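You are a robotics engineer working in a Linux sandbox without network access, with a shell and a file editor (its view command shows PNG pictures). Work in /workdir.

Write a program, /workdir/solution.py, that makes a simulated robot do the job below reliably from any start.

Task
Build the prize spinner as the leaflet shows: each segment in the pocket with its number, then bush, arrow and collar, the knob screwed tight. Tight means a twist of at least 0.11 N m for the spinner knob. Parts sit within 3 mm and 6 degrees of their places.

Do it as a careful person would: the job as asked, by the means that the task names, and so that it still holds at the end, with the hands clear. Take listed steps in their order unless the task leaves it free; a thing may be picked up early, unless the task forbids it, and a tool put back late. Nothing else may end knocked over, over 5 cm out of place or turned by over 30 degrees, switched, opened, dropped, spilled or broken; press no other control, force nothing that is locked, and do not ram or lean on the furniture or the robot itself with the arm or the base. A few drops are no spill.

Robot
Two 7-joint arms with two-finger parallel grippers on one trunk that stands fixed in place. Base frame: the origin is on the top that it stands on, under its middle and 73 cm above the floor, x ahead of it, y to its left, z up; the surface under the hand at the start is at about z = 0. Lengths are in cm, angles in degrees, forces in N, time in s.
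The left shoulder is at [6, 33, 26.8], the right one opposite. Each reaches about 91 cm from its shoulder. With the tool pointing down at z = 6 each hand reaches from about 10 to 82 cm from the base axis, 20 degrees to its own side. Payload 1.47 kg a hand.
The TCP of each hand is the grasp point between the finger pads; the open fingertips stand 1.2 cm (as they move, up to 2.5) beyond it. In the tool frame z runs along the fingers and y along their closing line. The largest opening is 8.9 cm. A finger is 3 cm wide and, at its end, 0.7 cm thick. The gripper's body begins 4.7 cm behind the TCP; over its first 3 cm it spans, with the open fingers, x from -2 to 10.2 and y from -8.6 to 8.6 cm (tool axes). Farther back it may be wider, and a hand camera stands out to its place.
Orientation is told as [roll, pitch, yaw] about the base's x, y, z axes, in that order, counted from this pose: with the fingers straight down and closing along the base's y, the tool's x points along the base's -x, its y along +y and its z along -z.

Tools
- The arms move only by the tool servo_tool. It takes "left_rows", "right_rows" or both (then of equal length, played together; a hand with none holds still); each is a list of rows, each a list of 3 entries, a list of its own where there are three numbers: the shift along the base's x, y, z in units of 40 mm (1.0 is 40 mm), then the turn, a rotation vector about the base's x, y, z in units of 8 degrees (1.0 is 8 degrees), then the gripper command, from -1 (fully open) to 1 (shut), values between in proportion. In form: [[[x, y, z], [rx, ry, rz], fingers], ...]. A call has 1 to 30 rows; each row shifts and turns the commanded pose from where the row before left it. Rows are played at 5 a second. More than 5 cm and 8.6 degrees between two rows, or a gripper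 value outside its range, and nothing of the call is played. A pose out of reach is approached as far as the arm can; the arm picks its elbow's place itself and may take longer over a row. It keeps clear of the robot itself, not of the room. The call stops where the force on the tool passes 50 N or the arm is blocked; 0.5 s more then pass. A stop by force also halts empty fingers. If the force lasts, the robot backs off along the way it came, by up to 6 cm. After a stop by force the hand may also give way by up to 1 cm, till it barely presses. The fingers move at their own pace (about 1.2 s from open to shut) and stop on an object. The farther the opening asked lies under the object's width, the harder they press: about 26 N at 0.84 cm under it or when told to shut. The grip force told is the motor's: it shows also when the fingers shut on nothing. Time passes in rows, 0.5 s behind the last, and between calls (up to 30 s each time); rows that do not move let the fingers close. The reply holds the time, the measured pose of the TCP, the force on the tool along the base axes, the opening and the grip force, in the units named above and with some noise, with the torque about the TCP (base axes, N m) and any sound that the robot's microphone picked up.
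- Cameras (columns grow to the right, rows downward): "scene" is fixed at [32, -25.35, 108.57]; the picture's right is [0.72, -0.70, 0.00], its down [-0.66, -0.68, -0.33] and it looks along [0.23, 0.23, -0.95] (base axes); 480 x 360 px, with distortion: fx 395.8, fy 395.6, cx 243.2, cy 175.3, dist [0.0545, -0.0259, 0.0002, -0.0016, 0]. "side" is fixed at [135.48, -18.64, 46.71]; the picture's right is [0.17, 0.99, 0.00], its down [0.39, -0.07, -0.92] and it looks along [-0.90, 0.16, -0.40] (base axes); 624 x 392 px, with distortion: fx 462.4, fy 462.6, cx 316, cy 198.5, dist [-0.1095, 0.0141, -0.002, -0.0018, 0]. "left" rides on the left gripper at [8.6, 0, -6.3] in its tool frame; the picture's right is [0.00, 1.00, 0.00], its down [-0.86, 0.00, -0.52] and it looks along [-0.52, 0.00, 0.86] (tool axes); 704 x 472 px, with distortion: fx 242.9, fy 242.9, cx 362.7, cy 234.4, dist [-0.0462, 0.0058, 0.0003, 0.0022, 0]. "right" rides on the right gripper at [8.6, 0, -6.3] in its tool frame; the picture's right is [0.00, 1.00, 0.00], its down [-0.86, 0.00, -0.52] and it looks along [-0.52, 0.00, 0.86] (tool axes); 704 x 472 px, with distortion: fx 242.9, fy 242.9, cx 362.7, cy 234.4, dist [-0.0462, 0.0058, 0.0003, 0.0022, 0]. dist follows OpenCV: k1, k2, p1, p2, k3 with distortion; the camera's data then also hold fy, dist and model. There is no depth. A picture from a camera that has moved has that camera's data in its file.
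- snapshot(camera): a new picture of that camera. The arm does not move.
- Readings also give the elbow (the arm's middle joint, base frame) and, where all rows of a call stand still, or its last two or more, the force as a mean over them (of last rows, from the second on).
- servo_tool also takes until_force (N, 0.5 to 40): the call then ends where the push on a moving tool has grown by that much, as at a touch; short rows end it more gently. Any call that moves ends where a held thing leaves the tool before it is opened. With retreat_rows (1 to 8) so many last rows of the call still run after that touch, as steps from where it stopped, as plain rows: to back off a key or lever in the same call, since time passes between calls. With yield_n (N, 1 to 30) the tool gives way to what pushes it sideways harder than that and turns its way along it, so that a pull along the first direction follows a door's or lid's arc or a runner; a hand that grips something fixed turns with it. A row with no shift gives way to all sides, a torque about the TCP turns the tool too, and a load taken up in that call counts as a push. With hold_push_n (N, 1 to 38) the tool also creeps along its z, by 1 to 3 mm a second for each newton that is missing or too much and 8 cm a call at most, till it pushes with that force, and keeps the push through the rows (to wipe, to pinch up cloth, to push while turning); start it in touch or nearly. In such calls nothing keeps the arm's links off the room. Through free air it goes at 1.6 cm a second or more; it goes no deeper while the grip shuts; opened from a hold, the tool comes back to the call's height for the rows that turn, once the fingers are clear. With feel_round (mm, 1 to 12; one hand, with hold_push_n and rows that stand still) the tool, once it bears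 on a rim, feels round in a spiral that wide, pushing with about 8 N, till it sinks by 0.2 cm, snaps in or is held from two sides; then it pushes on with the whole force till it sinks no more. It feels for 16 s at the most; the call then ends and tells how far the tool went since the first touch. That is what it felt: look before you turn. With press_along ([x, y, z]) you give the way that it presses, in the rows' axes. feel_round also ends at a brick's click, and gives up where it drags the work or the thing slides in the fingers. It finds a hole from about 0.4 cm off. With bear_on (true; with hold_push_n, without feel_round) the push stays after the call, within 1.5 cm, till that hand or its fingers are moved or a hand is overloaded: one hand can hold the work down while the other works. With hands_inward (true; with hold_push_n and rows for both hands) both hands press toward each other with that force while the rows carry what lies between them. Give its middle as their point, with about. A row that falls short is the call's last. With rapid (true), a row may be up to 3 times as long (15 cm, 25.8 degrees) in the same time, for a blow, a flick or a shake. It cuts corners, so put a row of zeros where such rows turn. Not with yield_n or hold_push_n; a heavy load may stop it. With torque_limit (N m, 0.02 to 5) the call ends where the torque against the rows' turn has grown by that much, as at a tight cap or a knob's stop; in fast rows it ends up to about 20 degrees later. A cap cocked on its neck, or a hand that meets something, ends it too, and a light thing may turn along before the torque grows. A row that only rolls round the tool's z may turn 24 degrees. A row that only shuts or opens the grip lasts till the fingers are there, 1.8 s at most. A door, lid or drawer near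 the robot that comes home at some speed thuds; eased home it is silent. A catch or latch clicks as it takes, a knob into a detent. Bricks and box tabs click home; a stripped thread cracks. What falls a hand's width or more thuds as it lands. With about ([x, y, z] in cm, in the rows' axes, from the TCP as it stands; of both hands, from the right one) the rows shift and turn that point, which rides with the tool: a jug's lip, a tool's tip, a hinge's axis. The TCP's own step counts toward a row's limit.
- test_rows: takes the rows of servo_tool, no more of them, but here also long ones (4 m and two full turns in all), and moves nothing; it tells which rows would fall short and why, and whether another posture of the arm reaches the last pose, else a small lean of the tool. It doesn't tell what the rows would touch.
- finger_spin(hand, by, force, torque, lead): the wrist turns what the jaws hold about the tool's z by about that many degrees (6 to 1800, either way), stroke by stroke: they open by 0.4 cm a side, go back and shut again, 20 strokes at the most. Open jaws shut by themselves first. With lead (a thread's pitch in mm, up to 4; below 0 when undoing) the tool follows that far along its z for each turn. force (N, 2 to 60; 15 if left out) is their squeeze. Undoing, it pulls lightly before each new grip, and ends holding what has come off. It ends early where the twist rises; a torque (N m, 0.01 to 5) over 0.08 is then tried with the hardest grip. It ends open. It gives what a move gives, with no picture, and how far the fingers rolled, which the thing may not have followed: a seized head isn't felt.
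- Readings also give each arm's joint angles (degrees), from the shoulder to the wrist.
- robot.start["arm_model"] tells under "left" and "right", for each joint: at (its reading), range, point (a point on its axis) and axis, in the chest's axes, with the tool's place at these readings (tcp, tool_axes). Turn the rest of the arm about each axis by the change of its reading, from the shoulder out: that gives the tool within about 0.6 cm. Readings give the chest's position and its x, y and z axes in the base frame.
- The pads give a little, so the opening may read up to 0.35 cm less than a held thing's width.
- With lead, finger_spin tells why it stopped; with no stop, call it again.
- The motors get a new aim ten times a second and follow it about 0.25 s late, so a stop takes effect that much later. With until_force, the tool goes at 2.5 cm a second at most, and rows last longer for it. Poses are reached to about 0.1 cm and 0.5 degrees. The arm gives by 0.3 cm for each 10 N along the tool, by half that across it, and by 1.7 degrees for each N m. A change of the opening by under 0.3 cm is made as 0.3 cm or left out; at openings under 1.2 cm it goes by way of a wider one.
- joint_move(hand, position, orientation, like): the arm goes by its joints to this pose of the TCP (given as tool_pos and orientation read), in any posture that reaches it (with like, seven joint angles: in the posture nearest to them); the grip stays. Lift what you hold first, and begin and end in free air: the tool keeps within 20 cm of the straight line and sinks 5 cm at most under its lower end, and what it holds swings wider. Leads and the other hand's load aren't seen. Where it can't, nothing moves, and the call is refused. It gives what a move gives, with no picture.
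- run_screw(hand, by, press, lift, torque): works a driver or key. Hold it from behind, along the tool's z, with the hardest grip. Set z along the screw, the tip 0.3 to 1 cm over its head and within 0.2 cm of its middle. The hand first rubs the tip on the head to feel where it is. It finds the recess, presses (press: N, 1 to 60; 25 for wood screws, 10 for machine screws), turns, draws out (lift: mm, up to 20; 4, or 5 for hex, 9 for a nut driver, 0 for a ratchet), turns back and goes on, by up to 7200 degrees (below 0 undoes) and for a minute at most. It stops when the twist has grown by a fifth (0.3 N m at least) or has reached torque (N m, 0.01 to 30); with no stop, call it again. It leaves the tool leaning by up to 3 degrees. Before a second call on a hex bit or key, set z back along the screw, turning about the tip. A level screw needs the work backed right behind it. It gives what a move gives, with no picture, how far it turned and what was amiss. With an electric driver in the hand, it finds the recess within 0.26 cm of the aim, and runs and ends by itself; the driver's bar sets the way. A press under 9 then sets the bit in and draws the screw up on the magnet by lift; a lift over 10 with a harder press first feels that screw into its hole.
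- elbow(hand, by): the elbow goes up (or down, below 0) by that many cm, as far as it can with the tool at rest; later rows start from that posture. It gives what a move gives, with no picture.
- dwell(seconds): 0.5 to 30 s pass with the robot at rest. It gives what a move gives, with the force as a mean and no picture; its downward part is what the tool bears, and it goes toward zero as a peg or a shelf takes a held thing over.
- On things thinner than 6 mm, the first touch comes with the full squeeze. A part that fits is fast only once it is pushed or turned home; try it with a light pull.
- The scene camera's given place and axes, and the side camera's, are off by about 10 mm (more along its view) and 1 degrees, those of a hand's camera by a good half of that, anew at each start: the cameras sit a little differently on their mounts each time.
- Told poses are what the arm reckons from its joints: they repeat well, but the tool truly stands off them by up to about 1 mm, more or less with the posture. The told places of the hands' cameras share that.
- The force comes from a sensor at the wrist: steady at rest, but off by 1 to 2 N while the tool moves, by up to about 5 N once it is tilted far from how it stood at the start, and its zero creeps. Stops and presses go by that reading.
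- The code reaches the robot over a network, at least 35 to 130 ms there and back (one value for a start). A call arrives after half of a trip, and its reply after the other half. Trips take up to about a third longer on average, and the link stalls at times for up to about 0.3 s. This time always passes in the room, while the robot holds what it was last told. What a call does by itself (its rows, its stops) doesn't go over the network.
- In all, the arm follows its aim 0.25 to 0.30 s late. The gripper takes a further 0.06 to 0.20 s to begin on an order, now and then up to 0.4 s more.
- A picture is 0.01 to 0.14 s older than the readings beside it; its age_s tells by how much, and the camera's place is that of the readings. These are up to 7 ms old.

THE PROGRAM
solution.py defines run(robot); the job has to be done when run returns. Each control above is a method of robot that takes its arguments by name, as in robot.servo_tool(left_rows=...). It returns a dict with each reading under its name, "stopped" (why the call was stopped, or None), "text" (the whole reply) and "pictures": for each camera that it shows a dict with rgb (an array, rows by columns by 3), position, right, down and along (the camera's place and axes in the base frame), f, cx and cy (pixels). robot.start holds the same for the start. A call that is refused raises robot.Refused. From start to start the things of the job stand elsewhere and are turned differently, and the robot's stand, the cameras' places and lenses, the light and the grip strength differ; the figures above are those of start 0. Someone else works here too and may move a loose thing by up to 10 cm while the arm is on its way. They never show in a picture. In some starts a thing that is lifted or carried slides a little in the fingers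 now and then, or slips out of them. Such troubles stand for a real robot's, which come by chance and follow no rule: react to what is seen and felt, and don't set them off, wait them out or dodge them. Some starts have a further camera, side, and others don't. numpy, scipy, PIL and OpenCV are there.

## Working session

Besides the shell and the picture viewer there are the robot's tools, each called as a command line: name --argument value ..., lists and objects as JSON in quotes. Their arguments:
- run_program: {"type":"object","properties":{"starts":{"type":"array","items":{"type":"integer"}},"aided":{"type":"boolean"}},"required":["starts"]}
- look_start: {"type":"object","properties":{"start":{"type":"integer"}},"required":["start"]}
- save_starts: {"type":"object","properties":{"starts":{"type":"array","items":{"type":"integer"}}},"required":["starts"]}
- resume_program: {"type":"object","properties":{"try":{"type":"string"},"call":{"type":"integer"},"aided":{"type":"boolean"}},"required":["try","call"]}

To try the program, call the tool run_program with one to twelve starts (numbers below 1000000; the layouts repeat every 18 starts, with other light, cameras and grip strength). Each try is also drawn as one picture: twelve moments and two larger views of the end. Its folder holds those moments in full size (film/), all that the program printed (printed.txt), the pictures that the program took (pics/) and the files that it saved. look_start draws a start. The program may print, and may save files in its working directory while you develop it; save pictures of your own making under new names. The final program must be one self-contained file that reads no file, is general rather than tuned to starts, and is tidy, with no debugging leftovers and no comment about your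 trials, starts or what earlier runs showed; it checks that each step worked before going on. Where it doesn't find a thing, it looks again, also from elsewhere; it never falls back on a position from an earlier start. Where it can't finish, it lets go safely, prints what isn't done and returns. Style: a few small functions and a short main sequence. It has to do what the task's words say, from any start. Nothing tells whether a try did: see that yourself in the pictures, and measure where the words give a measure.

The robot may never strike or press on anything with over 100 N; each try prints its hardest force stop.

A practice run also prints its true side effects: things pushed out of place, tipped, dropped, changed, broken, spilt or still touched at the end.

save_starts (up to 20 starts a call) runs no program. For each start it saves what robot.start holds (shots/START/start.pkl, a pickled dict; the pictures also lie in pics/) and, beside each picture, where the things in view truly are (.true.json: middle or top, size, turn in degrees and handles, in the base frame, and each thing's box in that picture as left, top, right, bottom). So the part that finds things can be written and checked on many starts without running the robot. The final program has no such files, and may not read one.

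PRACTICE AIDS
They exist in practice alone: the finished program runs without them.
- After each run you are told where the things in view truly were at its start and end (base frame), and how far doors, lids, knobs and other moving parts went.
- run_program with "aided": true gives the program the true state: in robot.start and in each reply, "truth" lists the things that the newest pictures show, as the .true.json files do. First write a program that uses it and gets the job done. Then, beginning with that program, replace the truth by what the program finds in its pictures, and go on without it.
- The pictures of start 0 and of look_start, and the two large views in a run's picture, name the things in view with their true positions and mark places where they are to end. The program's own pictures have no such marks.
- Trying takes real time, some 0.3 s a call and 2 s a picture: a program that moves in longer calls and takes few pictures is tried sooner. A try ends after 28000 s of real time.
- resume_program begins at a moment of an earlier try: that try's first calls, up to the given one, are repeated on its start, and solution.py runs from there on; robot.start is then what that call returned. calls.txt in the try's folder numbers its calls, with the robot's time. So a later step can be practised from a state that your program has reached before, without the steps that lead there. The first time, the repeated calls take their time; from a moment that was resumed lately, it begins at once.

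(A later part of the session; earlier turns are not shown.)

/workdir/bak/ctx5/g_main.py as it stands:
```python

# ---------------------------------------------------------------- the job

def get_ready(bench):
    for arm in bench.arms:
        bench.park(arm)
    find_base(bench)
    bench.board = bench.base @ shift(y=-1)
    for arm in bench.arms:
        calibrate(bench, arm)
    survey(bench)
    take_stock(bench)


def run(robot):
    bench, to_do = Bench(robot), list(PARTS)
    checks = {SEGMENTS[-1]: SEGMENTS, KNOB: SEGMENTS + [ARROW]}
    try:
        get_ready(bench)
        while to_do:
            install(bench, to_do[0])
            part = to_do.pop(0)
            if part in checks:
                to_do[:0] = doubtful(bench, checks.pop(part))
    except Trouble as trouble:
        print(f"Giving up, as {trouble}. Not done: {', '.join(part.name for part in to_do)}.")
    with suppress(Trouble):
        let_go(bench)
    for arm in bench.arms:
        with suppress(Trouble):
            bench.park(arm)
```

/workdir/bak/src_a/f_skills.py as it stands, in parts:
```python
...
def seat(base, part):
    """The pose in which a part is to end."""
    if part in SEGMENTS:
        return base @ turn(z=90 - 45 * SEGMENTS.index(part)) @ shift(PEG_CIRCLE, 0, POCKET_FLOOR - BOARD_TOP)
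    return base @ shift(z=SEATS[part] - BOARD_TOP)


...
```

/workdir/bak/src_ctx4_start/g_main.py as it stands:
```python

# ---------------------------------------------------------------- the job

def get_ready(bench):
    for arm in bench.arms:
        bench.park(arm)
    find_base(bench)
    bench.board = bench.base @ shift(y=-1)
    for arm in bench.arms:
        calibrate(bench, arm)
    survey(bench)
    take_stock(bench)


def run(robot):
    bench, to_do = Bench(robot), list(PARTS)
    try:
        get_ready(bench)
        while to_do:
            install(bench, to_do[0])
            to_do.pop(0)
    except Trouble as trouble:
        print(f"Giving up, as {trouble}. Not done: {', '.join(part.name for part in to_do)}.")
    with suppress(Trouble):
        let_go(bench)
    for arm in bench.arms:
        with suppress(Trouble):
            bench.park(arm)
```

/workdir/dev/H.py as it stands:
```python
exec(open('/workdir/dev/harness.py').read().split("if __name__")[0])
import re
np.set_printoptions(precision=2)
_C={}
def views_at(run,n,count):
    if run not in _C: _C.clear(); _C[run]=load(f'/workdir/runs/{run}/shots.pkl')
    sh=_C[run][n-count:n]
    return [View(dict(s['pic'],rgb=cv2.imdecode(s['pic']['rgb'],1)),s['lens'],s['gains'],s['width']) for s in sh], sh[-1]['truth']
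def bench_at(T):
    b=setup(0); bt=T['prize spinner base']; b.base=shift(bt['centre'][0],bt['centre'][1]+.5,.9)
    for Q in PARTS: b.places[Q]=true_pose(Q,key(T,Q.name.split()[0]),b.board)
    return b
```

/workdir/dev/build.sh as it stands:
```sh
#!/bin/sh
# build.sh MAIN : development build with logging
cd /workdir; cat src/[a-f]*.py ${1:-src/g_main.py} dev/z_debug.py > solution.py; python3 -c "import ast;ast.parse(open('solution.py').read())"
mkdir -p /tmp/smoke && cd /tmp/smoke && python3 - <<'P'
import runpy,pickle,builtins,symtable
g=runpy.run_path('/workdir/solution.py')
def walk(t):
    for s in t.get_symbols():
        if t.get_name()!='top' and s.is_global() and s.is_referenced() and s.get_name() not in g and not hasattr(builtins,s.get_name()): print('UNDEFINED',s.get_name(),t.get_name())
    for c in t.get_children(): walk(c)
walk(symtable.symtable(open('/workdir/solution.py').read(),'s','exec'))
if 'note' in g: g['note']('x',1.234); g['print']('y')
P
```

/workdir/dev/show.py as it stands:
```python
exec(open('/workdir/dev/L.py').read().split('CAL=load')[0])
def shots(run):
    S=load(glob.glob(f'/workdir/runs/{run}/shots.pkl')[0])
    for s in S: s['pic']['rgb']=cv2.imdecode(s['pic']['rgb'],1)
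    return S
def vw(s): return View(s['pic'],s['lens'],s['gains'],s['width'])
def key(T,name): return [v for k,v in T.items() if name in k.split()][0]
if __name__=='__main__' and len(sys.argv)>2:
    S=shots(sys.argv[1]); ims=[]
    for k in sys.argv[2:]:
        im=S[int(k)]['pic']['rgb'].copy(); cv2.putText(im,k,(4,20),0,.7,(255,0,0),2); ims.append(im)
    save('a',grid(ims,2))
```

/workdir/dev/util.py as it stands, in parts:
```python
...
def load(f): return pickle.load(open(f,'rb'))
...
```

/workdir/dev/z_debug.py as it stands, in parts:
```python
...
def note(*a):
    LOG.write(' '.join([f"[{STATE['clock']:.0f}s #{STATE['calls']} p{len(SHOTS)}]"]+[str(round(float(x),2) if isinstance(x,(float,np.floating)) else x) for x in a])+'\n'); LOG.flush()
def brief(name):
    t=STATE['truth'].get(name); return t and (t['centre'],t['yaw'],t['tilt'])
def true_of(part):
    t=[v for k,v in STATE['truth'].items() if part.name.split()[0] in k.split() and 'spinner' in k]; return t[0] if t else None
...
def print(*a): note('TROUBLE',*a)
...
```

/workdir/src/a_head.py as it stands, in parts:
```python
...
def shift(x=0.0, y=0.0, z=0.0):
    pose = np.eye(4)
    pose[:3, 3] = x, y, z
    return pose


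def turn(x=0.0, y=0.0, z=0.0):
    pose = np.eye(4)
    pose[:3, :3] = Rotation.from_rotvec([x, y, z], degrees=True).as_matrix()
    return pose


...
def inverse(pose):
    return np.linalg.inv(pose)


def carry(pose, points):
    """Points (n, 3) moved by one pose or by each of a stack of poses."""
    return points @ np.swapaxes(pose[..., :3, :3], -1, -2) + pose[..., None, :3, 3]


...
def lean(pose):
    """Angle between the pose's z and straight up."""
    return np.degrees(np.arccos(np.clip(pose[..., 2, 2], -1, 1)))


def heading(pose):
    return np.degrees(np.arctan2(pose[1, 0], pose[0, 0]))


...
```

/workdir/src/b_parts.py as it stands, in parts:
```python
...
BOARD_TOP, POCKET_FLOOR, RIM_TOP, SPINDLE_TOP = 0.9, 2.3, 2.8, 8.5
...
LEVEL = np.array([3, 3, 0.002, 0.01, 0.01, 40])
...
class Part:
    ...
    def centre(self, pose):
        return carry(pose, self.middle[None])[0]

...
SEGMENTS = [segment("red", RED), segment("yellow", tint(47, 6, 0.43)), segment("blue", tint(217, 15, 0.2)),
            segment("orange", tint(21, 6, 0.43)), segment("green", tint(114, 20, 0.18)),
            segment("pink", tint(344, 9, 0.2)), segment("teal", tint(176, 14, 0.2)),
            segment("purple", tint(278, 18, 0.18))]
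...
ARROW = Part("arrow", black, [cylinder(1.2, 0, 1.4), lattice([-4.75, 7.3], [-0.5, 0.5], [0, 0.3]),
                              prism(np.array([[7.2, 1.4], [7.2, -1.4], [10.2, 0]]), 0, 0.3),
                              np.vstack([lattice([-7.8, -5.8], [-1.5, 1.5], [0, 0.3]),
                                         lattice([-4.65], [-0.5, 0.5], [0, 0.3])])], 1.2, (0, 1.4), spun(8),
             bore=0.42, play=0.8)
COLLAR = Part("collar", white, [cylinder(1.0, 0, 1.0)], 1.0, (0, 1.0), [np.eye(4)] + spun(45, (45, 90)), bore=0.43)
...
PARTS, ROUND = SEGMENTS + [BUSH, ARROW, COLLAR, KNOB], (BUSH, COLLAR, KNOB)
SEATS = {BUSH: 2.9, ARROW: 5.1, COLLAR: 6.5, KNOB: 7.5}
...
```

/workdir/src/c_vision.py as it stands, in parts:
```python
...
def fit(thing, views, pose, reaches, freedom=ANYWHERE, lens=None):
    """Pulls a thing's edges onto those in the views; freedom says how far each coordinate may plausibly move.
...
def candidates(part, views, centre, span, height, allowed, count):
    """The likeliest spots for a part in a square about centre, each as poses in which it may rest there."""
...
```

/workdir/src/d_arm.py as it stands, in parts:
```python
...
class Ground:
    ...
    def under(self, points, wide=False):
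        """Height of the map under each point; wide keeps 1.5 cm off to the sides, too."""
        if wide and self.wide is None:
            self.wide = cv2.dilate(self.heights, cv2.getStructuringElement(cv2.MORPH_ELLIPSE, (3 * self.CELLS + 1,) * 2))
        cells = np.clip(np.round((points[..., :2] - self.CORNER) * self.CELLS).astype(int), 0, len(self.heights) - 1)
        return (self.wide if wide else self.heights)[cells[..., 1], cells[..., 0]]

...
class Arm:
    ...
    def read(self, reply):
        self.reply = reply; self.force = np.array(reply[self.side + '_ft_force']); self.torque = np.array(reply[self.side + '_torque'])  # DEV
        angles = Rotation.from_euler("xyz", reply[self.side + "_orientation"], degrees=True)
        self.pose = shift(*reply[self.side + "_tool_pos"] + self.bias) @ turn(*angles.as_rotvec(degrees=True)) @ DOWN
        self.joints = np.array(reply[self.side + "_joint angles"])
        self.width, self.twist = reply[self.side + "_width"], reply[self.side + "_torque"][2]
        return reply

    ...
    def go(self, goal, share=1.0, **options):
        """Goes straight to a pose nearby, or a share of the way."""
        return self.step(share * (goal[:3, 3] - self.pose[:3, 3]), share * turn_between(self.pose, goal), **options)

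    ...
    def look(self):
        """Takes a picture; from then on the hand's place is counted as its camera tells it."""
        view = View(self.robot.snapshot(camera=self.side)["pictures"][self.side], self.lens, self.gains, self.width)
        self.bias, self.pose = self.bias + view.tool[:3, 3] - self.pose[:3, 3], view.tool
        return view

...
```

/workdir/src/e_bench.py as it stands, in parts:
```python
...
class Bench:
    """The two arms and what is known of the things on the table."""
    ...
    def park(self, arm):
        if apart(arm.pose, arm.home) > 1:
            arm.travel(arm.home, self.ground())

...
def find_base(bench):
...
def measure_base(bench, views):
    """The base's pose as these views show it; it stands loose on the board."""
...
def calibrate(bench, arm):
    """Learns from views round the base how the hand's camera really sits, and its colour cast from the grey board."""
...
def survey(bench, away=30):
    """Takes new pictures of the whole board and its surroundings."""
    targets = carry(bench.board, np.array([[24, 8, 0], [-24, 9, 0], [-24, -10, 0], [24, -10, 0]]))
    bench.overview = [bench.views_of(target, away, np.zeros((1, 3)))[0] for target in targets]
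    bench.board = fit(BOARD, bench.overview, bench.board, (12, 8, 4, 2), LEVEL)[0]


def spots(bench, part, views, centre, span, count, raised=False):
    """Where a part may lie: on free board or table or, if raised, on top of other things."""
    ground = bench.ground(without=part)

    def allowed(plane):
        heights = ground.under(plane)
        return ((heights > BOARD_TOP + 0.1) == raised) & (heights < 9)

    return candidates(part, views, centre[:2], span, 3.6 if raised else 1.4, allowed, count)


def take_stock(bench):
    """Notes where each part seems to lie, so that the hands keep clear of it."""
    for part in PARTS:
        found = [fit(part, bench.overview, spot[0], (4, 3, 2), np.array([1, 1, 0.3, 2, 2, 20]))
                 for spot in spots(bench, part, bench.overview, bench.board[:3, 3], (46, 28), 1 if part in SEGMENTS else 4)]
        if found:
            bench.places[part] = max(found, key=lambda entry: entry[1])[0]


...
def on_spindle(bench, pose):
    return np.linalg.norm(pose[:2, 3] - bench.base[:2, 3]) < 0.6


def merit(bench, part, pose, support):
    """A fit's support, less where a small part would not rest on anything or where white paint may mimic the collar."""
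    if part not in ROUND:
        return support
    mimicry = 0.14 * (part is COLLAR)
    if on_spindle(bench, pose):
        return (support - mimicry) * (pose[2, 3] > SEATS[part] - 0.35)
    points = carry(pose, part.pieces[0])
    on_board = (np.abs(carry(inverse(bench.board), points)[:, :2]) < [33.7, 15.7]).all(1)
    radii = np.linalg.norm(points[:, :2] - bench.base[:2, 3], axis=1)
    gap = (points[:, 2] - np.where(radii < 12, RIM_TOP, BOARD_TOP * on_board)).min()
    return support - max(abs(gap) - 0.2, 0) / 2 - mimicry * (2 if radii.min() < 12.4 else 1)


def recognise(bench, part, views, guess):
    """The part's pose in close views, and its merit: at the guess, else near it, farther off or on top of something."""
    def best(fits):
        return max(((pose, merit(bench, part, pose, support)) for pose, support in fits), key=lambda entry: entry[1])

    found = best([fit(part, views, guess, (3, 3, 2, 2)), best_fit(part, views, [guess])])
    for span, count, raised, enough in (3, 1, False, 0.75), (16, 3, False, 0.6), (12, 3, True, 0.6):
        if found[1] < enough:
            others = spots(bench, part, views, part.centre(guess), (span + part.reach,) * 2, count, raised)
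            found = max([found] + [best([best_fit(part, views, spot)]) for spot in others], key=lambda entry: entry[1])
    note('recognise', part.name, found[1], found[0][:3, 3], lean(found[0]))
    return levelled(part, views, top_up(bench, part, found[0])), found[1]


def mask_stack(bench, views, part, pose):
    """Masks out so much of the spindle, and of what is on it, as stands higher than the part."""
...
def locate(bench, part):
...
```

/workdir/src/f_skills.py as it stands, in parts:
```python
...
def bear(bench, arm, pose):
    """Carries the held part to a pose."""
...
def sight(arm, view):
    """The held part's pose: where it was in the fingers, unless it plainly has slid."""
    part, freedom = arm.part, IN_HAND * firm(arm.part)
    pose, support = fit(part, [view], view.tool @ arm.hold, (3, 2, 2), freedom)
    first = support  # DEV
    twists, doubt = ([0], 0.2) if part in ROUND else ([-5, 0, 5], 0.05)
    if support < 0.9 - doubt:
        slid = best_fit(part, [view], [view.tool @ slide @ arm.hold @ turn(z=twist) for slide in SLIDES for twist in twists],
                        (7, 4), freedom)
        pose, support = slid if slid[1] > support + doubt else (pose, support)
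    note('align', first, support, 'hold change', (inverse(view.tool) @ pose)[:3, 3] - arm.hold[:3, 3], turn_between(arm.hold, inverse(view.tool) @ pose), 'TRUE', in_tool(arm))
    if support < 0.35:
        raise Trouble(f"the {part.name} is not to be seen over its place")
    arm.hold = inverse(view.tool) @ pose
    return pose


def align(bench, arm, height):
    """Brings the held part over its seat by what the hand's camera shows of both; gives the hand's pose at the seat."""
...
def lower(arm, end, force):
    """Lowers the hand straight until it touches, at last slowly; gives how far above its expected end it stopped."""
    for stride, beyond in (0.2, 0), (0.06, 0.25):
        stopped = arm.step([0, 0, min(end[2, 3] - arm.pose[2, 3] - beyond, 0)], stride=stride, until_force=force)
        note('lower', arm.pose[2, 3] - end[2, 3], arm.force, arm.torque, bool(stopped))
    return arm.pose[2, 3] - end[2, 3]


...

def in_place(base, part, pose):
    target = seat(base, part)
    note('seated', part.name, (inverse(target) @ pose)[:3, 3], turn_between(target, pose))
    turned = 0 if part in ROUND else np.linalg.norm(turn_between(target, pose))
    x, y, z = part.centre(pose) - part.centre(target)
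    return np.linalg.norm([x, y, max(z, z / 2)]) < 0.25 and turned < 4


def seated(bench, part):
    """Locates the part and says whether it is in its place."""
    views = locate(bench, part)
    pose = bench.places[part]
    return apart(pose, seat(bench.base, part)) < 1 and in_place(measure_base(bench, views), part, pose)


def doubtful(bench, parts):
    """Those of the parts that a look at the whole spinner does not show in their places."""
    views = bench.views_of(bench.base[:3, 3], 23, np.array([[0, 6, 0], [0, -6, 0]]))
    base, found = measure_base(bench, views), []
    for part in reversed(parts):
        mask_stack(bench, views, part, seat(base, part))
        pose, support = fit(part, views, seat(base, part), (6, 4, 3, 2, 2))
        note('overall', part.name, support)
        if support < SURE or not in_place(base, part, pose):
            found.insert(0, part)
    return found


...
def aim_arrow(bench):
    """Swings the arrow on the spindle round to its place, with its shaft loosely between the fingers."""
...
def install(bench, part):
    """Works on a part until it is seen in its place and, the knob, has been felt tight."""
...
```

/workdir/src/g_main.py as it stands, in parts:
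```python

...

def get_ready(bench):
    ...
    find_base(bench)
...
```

```bash
cd /workdir && cat > dev/x3.py <<'P'

OFF={0:shift(.3,0,0),1:shift(0,.2,0),2:shift(-.45,0,0),3:turn(z=4),4:shift(0,-.25,0),5:shift(.22,0,0),6:shift(-.25,0,0),7:shift(.35,.1,0)}
_put=put_in
def put_in(bench, arm, goal):
    k=SEGMENTS.index(arm.part)
    if k not in OFF: return _put(bench,arm,goal)
    bear(bench, arm, shift(z=1.9) @ goal)
    end=align(bench,arm,1.1); end=end@arm.hold@OFF.pop(k)@inverse(arm.hold)
    arm.go(shift(z=1.1)@end,rest=2); note('OFFSET gap',lower(arm,end,5))
_seated=seated
def seated(bench,part):
    r=_seated(bench,part); t=true_of(part)
    if t and t['centre'][2]>3: note('VERDICT',part.name,r,t['centre'],t['yaw'],t['tilt'],t['foot_top_z'])
    return r
def run(robot):
    bench=Bench(robot)
    for arm in bench.arms: bench.park(arm)
    find_base(bench); bench.board = bench.base @ shift(y=-1)
    for arm in bench.arms: calibrate(bench, arm)
    survey(bench); take_stock(bench)
    for p in SEGMENTS: install(bench,p)
P
dev/build.sh dev/x3.py
```

```text
(no output)
```

run_program --starts '[92,94]' --aided true

```text
start 92: the program ran to its end; ended at 512 s after 392 calls; force stops 0; side effects: none; picture: runs/025_start92/film.png
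truly, at the start (base frame, cm): red spinner segment middle [66.5, 13.6, 2.0], turned 6.0 degrees; yellow spinner segment middle [29.5, 2.0, 2.0], turned -8.0 degrees; blue spinner segment middle [79.2, 13.2, 2.0], turned 175.0 degrees; orange spinner segment middle [14.9, -3.3, 2.0], turned 77.0 degrees; green spinner segment middle [66.5, 2.1, 2.0], turned -5.0 degrees; pink spinner segment middle [29.5, 13.5, 2.0], turned 8.0 degrees; teal spinner segment middle [17.1, 19.9, 2.0], turned -161.0 degrees; purple spinner segment middle [80.3, 1.5, 2.0], turned 0.0 degrees; spinner bush middle [23.7, -12.6, 2.0], turned -171.0 degrees; spinner arrow middle [74.6, -14.7, 1.4], turned -91.0 degrees; spinner collar middle [26.7, -5.2, 1.4], turned 95.0 degrees; spinner knob middle [16.1, -12.4, 1.8], turned -92.0 degrees; favour jar lid middle [40.0, 31.5, 8.1], turned -180.0 degrees; prize spinner base middle [48.0, 3.8, 4.7], turned 0.0 degrees; spinner kit board middle [48.0, 3.3, 0.5], turned 0.0 degrees; kraft party bag middle [24.0, 31.5, 5.9]
truly, at the end (base frame, cm): red spinner segment middle [48.1, 11.2, 3.4], turned 0.0 degrees; yellow spinner segment middle [52.7, 9.2, 3.4], turned -45.0 degrees; blue spinner segment middle [54.8, 4.3, 3.4], turned -89.0 degrees; orange spinner segment middle [52.7, -0.4, 3.4], turned -135.0 degrees; green spinner segment middle [47.9, -2.5, 3.4], turned -180.0 degrees; pink spinner segment middle [43.1, -0.6, 3.4], turned 135.0 degrees; teal spinner segment middle [41.2, 4.4, 3.4], turned 90.0 degrees; purple spinner segment middle [43.1, 9.2, 3.4], turned 45.0 degrees; spinner bush middle [23.7, -12.6, 2.0], turned -171.0 degrees; spinner arrow middle [74.6, -14.7, 1.4], turned -91.0 degrees; spinner collar middle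 [26.7, -5.2, 1.4], turned 95.0 degrees; spinner knob middle [16.1, -12.4, 1.8], turned -92.0 degrees; prize spinner base middle [48.0, 3.8, 4.7], turned 0.0 degrees; spinner kit board middle [48.0, 3.3, 0.5], turned 0.0 degrees; favour jar lid middle [40.0, 31.5, 8.1], turned -180.0 degrees; favour jar middle [40.0, 31.5, 4.3], turned -180.0 degrees
truly, parts that move: second chair seat turns from 0 (shut) to 360 (open) degrees: 0 at the start, 0 to 0 on the way, 0 at the end

start 94: the program ran to its end; ended at 434 s after 328 calls; force stops 0; side effects: none; picture: runs/025_start94/film.png
truly, at the start (base frame, cm): red spinner segment middle [66.5, 13.6, 2.0], turned 6.0 degrees; yellow spinner segment middle [29.5, 2.0, 2.0], turned -8.0 degrees; blue spinner segment middle [77.1, 15.4, 2.0], turned 83.0 degrees; orange spinner segment middle [14.4, 3.1, 2.0], turned -149.0 degrees; green spinner segment middle [66.5, 2.1, 2.0], turned -5.0 degrees; pink spinner segment middle [29.5, 13.5, 2.0], turned 8.0 degrees; teal spinner segment middle [17.1, 16.2, 2.0], turned -57.0 degrees; purple spinner segment middle [78.4, 2.2, 2.0], turned 117.0 degrees; spinner bush middle [22.0, -10.8, 2.0], turned 117.0 degrees; spinner arrow middle [79.0, -12.0, 1.6], turned -26.0 degrees; spinner collar middle [17.2, -12.5, 1.4], turned 164.0 degrees; spinner knob middle [13.2, -6.7, 1.5], turned -142.0 degrees; favour jar lid middle [40.0, 31.5, 8.1], turned -180.0 degrees; favour jar middle [40.0, 31.5, 4.3], turned -180.0 degrees; prize spinner base middle [48.0, 3.8, 4.7], turned 0.0 degrees; spinner kit board middle [48.0, 3.3, 0.5], turned 0.0 degrees
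truly, at the end (base frame, cm): red spinner segment middle [47.9, 11.2, 3.4], turned 0.0 degrees; yellow spinner segment middle [52.8, 9.1, 3.4], turned -45.0 degrees; blue spinner segment middle [54.8, 4.3, 3.4], turned -89.0 degrees; orange spinner segment middle [52.8, -0.5, 3.4], turned -134.0 degrees; green spinner segment middle [47.9, -2.5, 3.4], turned -180.0 degrees; pink spinner segment middle [43.1, -0.6, 3.4], turned 135.0 degrees; teal spinner segment middle [41.3, 4.3, 3.4], turned 90.0 degrees; purple spinner segment middle [43.1, 9.2, 3.4], turned 45.0 degrees; spinner bush middle [22.0, -10.8, 2.0], turned 117.0 degrees; spinner arrow middle [79.0, -12.0, 1.6], turned -26.0 degrees; spinner collar middle [17.2, -12.5, 1.4], turned 164.0 degrees; spinner knob middle [13.2, -6.7, 1.5], turned -142.0 degrees; prize spinner base middle [48.0, 3.8, 4.7], turned 0.0 degrees; spinner kit board middle [48.0, 3.3, 0.5], turned 0.0 degrees; favour jar lid middle [40.0, 31.5, 8.1], turned -180.0 degrees; favour jar middle [40.0, 31.5, 4.3], turned -180.0 degrees
truly, parts that move: second chair seat turns from 0 (shut) to 360 (open) degrees: 0 at the start, 0 to 0 on the way, 0 at the end
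```

```bash
cd /workdir && for d in runs/025*; do grep -h "OFFSET\|VERDICT\|seated.*\[ \?-\?0\|TROUBLE" $d/log.txt | cut -c1-120| grep -v "\[ *-\?[0-9]\{2\}\." | sed 's/ segment//; s/^\[[0-9]*s #[0-9]* /[/' | paste -s -d' ' | sed 's/\(\[p[0-9]*\] OFFSET\)/\n\1/g' | sed 's/\[p[0-9]*\] //g'; done; python3 dev/t27.py 025 >/dev/null; python3 - <<'P'
import pickle,numpy as np
np.set_printoptions(precision=2,suppress=True)
for r in pickle.load(open(f'/tmp/seated025.pkl','rb')):
    if r[6]>.21 or r[7]>3.5 or r[4]: print(r[:5],np.array(r[5:]))
P
```

```text
OFFSET gap 0.09 seated red [ 0.1  -0.03  0.09] [-1.07  0.38  0.27] 
OFFSET gap -0.06 seated yellow [ 0.02  0.04 -0.04] [-0.21  0.67  0.14] 
OFFSET gap 0.47 seated blue [-0.48 -0.04  0.45] [-0.82  0.56  0.17] seated blue [ 0.04 -0.02  0.06] [-0.89 -0.06  0.41] 
OFFSET gap 0.62 seated orange [ 0.04 -0.05  0.53] [1.38 0.66 5.32] seated orange [0.   0.04 0.12] [ 0.24  0.27 -0.15] 
OFFSET gap -0.11 seated green [ 0.09 -0.08 -0.08] [-0.52  0.01  0.27] 
OFFSET gap -0.1 seated pink [0.18 0.03 0.11] [ 2.77  0.7  -0.24] 
OFFSET gap 0.43 seated teal [-0.33 -0.08  0.43] [ 1.39 -0.98  0.43] seated teal [ 0.02 -0.    0.02] [ 0.16 -0.33  0.06] 
OFFSET gap 0.03 seated purple [ 0.07  0.08 -0.05] [ 0.46  0.4  -0.15]

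OFFSET gap -0.05 seated red [ 0.08  0.08 -0.  ] [ 0.4  -0.16 -0.37] 
OFFSET gap 0.42 seated yellow [0.03 0.   0.06] [-0.54  1.84  0.52] 
OFFSET gap 0.48 seated blue [-0.5   0.03  0.46] [-0.86  0.29 -0.38] seated blue [ 0.03 -0.02  0.08] [-0.91 -0.26  0.41] 
OFFSET gap 0.54 seated orange [0.1  0.01 0.09] [-0.62  0.51  0.22] 
OFFSET gap -0.09 seated green [ 0.09 -0.06  0.02] [-0.15  0.38  0.19] 
OFFSET gap -0.05 seated pink [ 0.19 -0.07  0.04] [ 1.17  0.42 -0.42] 
OFFSET gap 0.33 seated teal [-0.   -0.01 -0.02] [-0.23  1.25  0.46] 
OFFSET gap -0.15 seated purple [0.16 0.05 0.02] [-0.92  0.82  0.08]
('025_start92', '36', 'blue', False, 1) [0.94 0.66 1.01 0.45 0.55 0.46]
('025_start92', '53', 'orange', False, 2) [0.71 0.57 5.7  0.39 0.16 5.86]
('025_start92', '78', 'pink', False, 0) [0.82 0.22 3.1  0.87 0.19 0.21]
('025_start92', '87', 'teal', False, 2) [0.98 0.55 1.75 0.55 0.28 0.28]
('025_start94', '39', 'blue', False, 1) [0.95 0.68 0.99 0.53 0.6  0.27]
```

```bash
cd /workdir && python3 - <<'P'
p='src/f_skills.py'; s=open(p).read()
old='''def in_place(base, part, pose):
    target = seat(base, part)
'''
new='''def in_place(base, part, views, pose):
    """Whether a part that was fitted freely is in its seat; a segment counts as level if it fits nearly as well so."""
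    target = seat(base, part)
    if part in SEGMENTS:
        level, support = fit(part, views, target, (6, 4, 3, 2, 2), LEVEL)
        pose = level if support > fit(part, views, pose, (2,))[1] - 0.24 else pose
'''
assert old in s; s=s.replace(old,new)
s=s.replace("in_place(measure_base(bench, views), part, pose)","in_place(measure_base(bench, views), part, views, pose)")
s=s.replace("not in_place(base, part, pose)","not in_place(base, part, views, pose)")
old="    pose, support = fit(part, [view], view.tool @ arm.hold, (3, 2, 2), freedom)\n"
new="    pose, support = fit(part, [view], view.tool @ arm.hold, (3, 2, 2), freedom * [1, 1, 0.3, 1, 1, 1])\n"
assert old in s; s=s.replace(old,new)
open(p,'w').write(s)
P
grep -h -B3 -A3 "FEEL\|lower 0\.[4-9].*True" runs/02[14]*/log.txt | grep -c FEEL; grep -h "align" runs/024*/log.txt | awk '{print $9,$10,$11,$12}' | tr -d '[]' | python3 -c "
import sys,numpy as np
A=np.array([[float(x) for x in l.split()[:3]] for l in sys.stdin if len(l.split())>=3]); print(A.mean(0),A.std(0),np.abs(A).max(0))"
```

```text
1
[-6.88311688e-03  6.49350649e-05  2.00649351e-02] [0.03617274 0.01261296 0.03604645] [0.17 0.05 0.16]
```

```bash
cd /workdir && cat > dev/x4.py <<'P'

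def run(robot):
    bench=Bench(robot)
    find_base(bench); bench.board = bench.base @ shift(y=-1)
    for p in PARTS: bench.places[p]=seat(bench.base,p)
    for arm in bench.arms: calibrate(bench, arm)
    for angle in 8,-40,120:
        locate(bench,ARROW)
        keep=bench.base; bench.base=keep@turn(z=angle)
        try: aim_arrow(bench)
        except Trouble as t: note('TROUBLE x',t)
        bench.base=keep; bench.active.look()
        note('KNOCKED',angle,brief('spinner arrow'),brief('prize spinner base'))
        todo=doubtful(bench,SEGMENTS+[ARROW]); note('TODO',[p.name for p in todo])
        for p in todo: install(bench,p)
        note('AFTER',brief('spinner arrow'),brief('prize spinner base'),brief('spinner knob'))
P
dev/build.sh dev/x4.py; tail -2 runs/024_start83/calls.txt
```

```text
587 932.9 s joint_move
588 934.1 s servo_tool
```

resume_program --try "024_start83" --call 586 --aided true

```text
start 83: the program ran to its end; ended at 1500 s after 345 calls; force stops 0; side effects: none; picture: runs/026_start83/film.png
truly, at the start (base frame, cm): red spinner segment middle [66.5, 13.6, 2.0], turned 6.0 degrees; yellow spinner segment middle [29.5, 2.0, 2.0], turned -8.0 degrees; blue spinner segment middle [77.8, 10.2, 2.0], turned -101.0 degrees; orange spinner segment middle [16.9, 1.3, 2.0], turned -4.0 degrees; green spinner segment middle [66.5, 2.1, 2.0], turned -5.0 degrees; pink spinner segment middle [29.5, 13.5, 2.0], turned 8.0 degrees; teal spinner segment middle [19.0, 13.5, 2.0], turned -6.0 degrees; purple spinner segment middle [83.5, -1.3, 1.8], turned 86.0 degrees; spinner bush middle [25.2, -5.6, 2.0], turned -177.0 degrees; spinner arrow middle [69.1, -14.6, 1.4], turned -122.0 degrees; spinner collar middle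 [19.7, -13.3, 1.1], turned -7.0 degrees; spinner knob middle [24.4, -11.4, 1.8], turned 125.0 degrees; favour jar lid middle [40.0, 31.5, 8.1], turned -180.0 degrees; favour jar middle [40.0, 31.5, 4.3], turned -180.0 degrees; leaflet middle [66.2, 31.2, 13.3], turned -1.0 degrees; kraft party bag middle [24.0, 31.5, 5.9]
truly, at the end (base frame, cm): red spinner segment middle [48.0, 11.1, 3.4], turned 0.0 degrees; yellow spinner segment middle [52.8, 9.1, 3.4], turned -46.0 degrees; blue spinner segment middle [54.8, 4.3, 3.4], turned -90.0 degrees; orange spinner segment middle [52.8, -0.5, 3.4], turned -135.0 degrees; green spinner segment middle [48.1, -2.5, 3.4], turned -180.0 degrees; pink spinner segment middle [43.2, -0.5, 3.4], turned 135.0 degrees; teal spinner segment middle [41.3, 4.3, 3.4], turned 90.0 degrees; purple spinner segment middle [43.2, 9.0, 3.4], turned 45.0 degrees; spinner bush middle [48.0, 4.3, 4.0], turned -175.0 degrees; spinner arrow middle [48.9, 3.5, 5.8], turned -39.0 degrees; spinner collar middle [48.0, 4.3, 7.0], turned 10.0 degrees; spinner knob middle [48.0, 4.3, 8.5], turned -159.0 degrees; prize spinner base middle [48.0, 3.8, 4.7], turned 0.0 degrees; spinner kit board middle [48.0, 3.3, 0.5], turned 0.0 degrees; favour jar middle [40.0, 31.5, 4.3], turned -180.0 degrees; favour jar lid middle [40.0, 31.5, 8.1], turned -180.0 degrees
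```

```bash
cd /workdir && grep -v "segment\|   base" runs/026_start83/log.txt | cut -c1-170 | head -50
```

```text
[936s #3 p1] find_base 0.85 [47.32  4.11  0.8 ] -0.34
[994s #42 p14] recognise arrow 0.66 [48.11  4.34  5.04] 0.9
[1008s #51 p15] KNOCKED 8 ([49.2, 4.5, 5.8], 6.0, 0) ([48.0, 3.8, 4.7], 0.0, 0)
[1016s #57 p17] overall arrow 0.65
[1016s #57 p17] seated arrow [-0.02 -0.02  0.01] [ 0.44 -0.7   5.31]
[1016s #57 p17] TODO ['arrow']
[1023s #63 p20] recognise arrow 0.73 [48.15  4.38  5.04] 1.2
[1023s #63 p20] seated arrow [-0.    0.03 -0.06] [-0.82 -0.02  5.87]
[1044s #78 p23] recognise arrow 0.74 [48.13  4.42  5.06] 1.21
[1044s #78 p23] seated arrow [-0.01  0.06 -0.06] [-0.86 -0.08  0.27]
[1044s #78 p23] AFTER ([49.2, 4.4, 5.8], 0.0, 0) ([48.0, 3.8, 4.7], 0.0, 0) ([48.0, 4.3, 8.5], -159.0, 0)
[1051s #84 p26] recognise arrow 0.74 [48.13  4.4   5.04] 0.63
[1071s #97 p27] KNOCKED -40 ([48.9, 3.5, 5.8], -39.0, 0) ([48.0, 3.8, 4.7], 0.0, 0)
[1077s #102 p29] overall arrow 0.27
[1077s #102 p29] TODO ['arrow']
[1084s #108 p32] recognise arrow 0.33 [53.9  -0.17  2.79] 12.48
[1093s #114 p35] recognise arrow 0.34 [53.92 -0.22  2.78] 14.36
[1126s #137 p42] recognise arrow 0.42 [47.46  3.55  4.14] 13.53
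[1138s #145 p45] recognise arrow 0.39 [48.59  3.89  2.39] 3.87
[1148s #152 p48] recognise arrow 0.89 [53.85 22.38 -0.39] 28.73
[1160s #161 p51] recognise arrow 0.51 [53.7  22.    0.08] 69.79
[1160s #161 p51] TROUBLE no hand can get at the arrow; trying again
[1175s #167 p52] find_base 0.86 [47.99  4.14  0.99] -0.06
[1192s #178 p55] recognise arrow 0.6 [53.54 21.94  0.13] 82.48
[1192s #178 p55] TROUBLE no hand can get at the arrow; trying again
[1206s #184 p56] find_base 0.86 [48.    4.1   1.01] -0.09
[1223s #195 p59] recognise arrow 0.66 [53.64 21.91  0.36] 83.05
[1223s #195 p59] TROUBLE no hand can get at the arrow; trying again
[1237s #201 p60] find_base 0.86 [48.01  4.13  1.02] -0.08
[1254s #211 p63] recognise arrow 0.66 [53.68 21.92  0.38] 82.62
[1254s #211 p63] TROUBLE no hand can get at the arrow; trying again
[1267s #217 p64] find_base 0.86 [47.99  4.13  1.01] -0.08
[1284s #227 p67] recognise arrow 0.67 [53.71 21.91  0.37] 83.0
[1284s #227 p67] TROUBLE no hand can get at the arrow; trying again
[1297s #233 p68] find_base 0.86 [48.01  4.13  1.  ] -0.1
[1315s #244 p71] recognise arrow 0.66 [53.69 21.9   0.4 ] 82.68
[1315s #244 p71] TROUBLE no hand can get at the arrow; trying again
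[1328s #250 p72] find_base 0.86 [47.99  4.11  0.99] -0.08
[1346s #261 p75] recognise arrow 0.66 [53.67 21.91  0.43] 82.67
[1346s #261 p75] TROUBLE no hand can get at the arrow; trying again
[1359s #267 p76] find_base 0.86 [47.99  4.11  1.  ] -0.08
[1377s #278 p79] recognise arrow 0.66 [53.62 21.91  0.35] 82.82
[1377s #278 p79] TROUBLE no hand can get at the arrow; trying again
[1390s #284 p80] find_base 0.86 [47.98  4.13  1.02] -0.08
[1408s #295 p83] recognise arrow 0.65 [53.65 21.91  0.35] 82.89
[1408s #295 p83] TROUBLE no hand can get at the arrow; trying again
[1422s #301 p84] find_base 0.86 [48.    4.12  1.02] -0.06
[1439s #312 p87] recognise arrow 0.66 [53.65 21.92  0.34] 82.76
[1439s #312 p87] TROUBLE no hand can get at the arrow; trying again
[1453s #318 p88] find_base 0.86 [48.01  4.13  1.  ] -0.09
```

```bash
cd /workdir && python3 dev/show.py 026_start83 29 30 45 46
```

```text
(no output)
```

View /workdir/v/a.png

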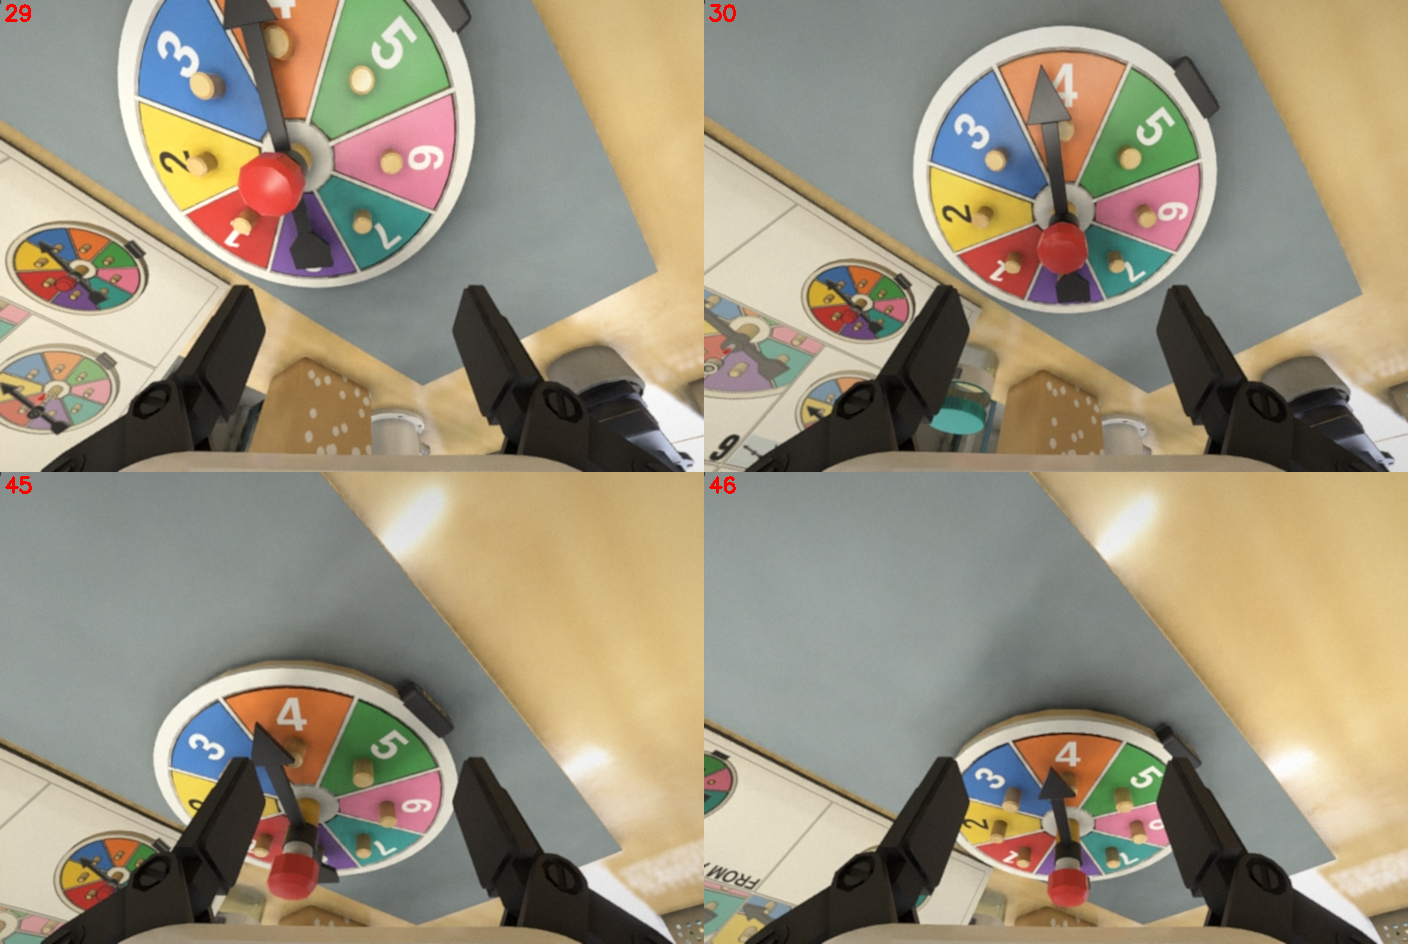

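```bash
cd /workdir && python3 - <<'P'
p='src/e_bench.py'; s=open(p).read()
old=s[s.index("def spots("):s.index("def take_stock")]
new='''def spots(bench, part, views, centre, span, count, raised=False):
    """Where a part may lie: on free board or table or, if raised, on top of other things in front of the leaflet."""
    ground = bench.ground(without=part)

    def allowed(plane):
        heights, in_front = ground.under(plane), carry(inverse(bench.board), plane)[..., 1] < 17
        return (heights > BOARD_TOP + 0.1) & (heights < 10) & in_front if raised else heights < BOARD_TOP + 0.1

    height = 1.4 if not raised else SEATS[ARROW] if part is ARROW else 3.6
    return candidates(part, views, centre[:2], span, height, allowed, count)


'''
s=s.replace(old,new)
old=s[s.index("def merit("):s.index("def recognise")]
new='''def merit(bench, part, pose, support):
    """A fit's support, less where the part would sink in or, a small one, hover, or where white paint may mimic the collar."""
    points = carry(pose, np.vstack(part.pieces))
    floors = BOARD_TOP * (np.abs(carry(inverse(bench.board), points)[:, :2]) < [33.7, 15.7]).all(1)
    if part not in ROUND:
        return support + min((points[:, 2] - floors).min() + 0.4, 0)
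    mimicry = 0.14 * (part is COLLAR)
    if on_spindle(bench, pose):
        return (support - mimicry) * (pose[2, 3] > SEATS[part] - 0.35)
    radii = np.linalg.norm(points[:, :2] - bench.base[:2, 3], axis=1)
    gap = (points[:, 2] - np.where(radii < 12, RIM_TOP, floors)).min()
    return support - max(abs(gap) - 0.2, 0) / 2 - mimicry * (2 if radii.min() < 12.4 else 1)


'''
s=s.replace(old,new)
open(p,'w').write(s)
P
cat > dev/t28.py <<'P'
exec(open('/workdir/dev/H.py').read())
for n,g in (32,None),(35,None),(42,None),(48,(50,15)),(51,(53.8,22)),(55,(53.7,22)):
    V,T=views_at('026_start83',n,3); b=bench_at(T)
    for Q in PARTS: b.places[Q]=seat(b.base,Q)
    guess=seat(b.base,ARROW) if g is None else shift(*g,0.3); mask_stack(b,V,ARROW,guess)
    p,w=recognise(b,ARROW,V,guess); print(n,round(w,2),p[:3,3],round(heading(p)),round(lean(p)))
P
python3 dev/t28.py
```

```text
32 0.82 [48.1   4.33  5.11] -39 1
35 0.8 [48.11  4.31  5.09] -39 1
42 0.89 [48.1   4.37  5.07] -39 0
48 0.68 [48.06  4.39  4.7 ] -38 2
51 0.2 [53.53 22.36  0.28] 0 4
55 0.19 [53.64 22.09  0.26] 0 5
```

```bash
cd /workdir && dev/build.sh
```

```text
(no output)
```

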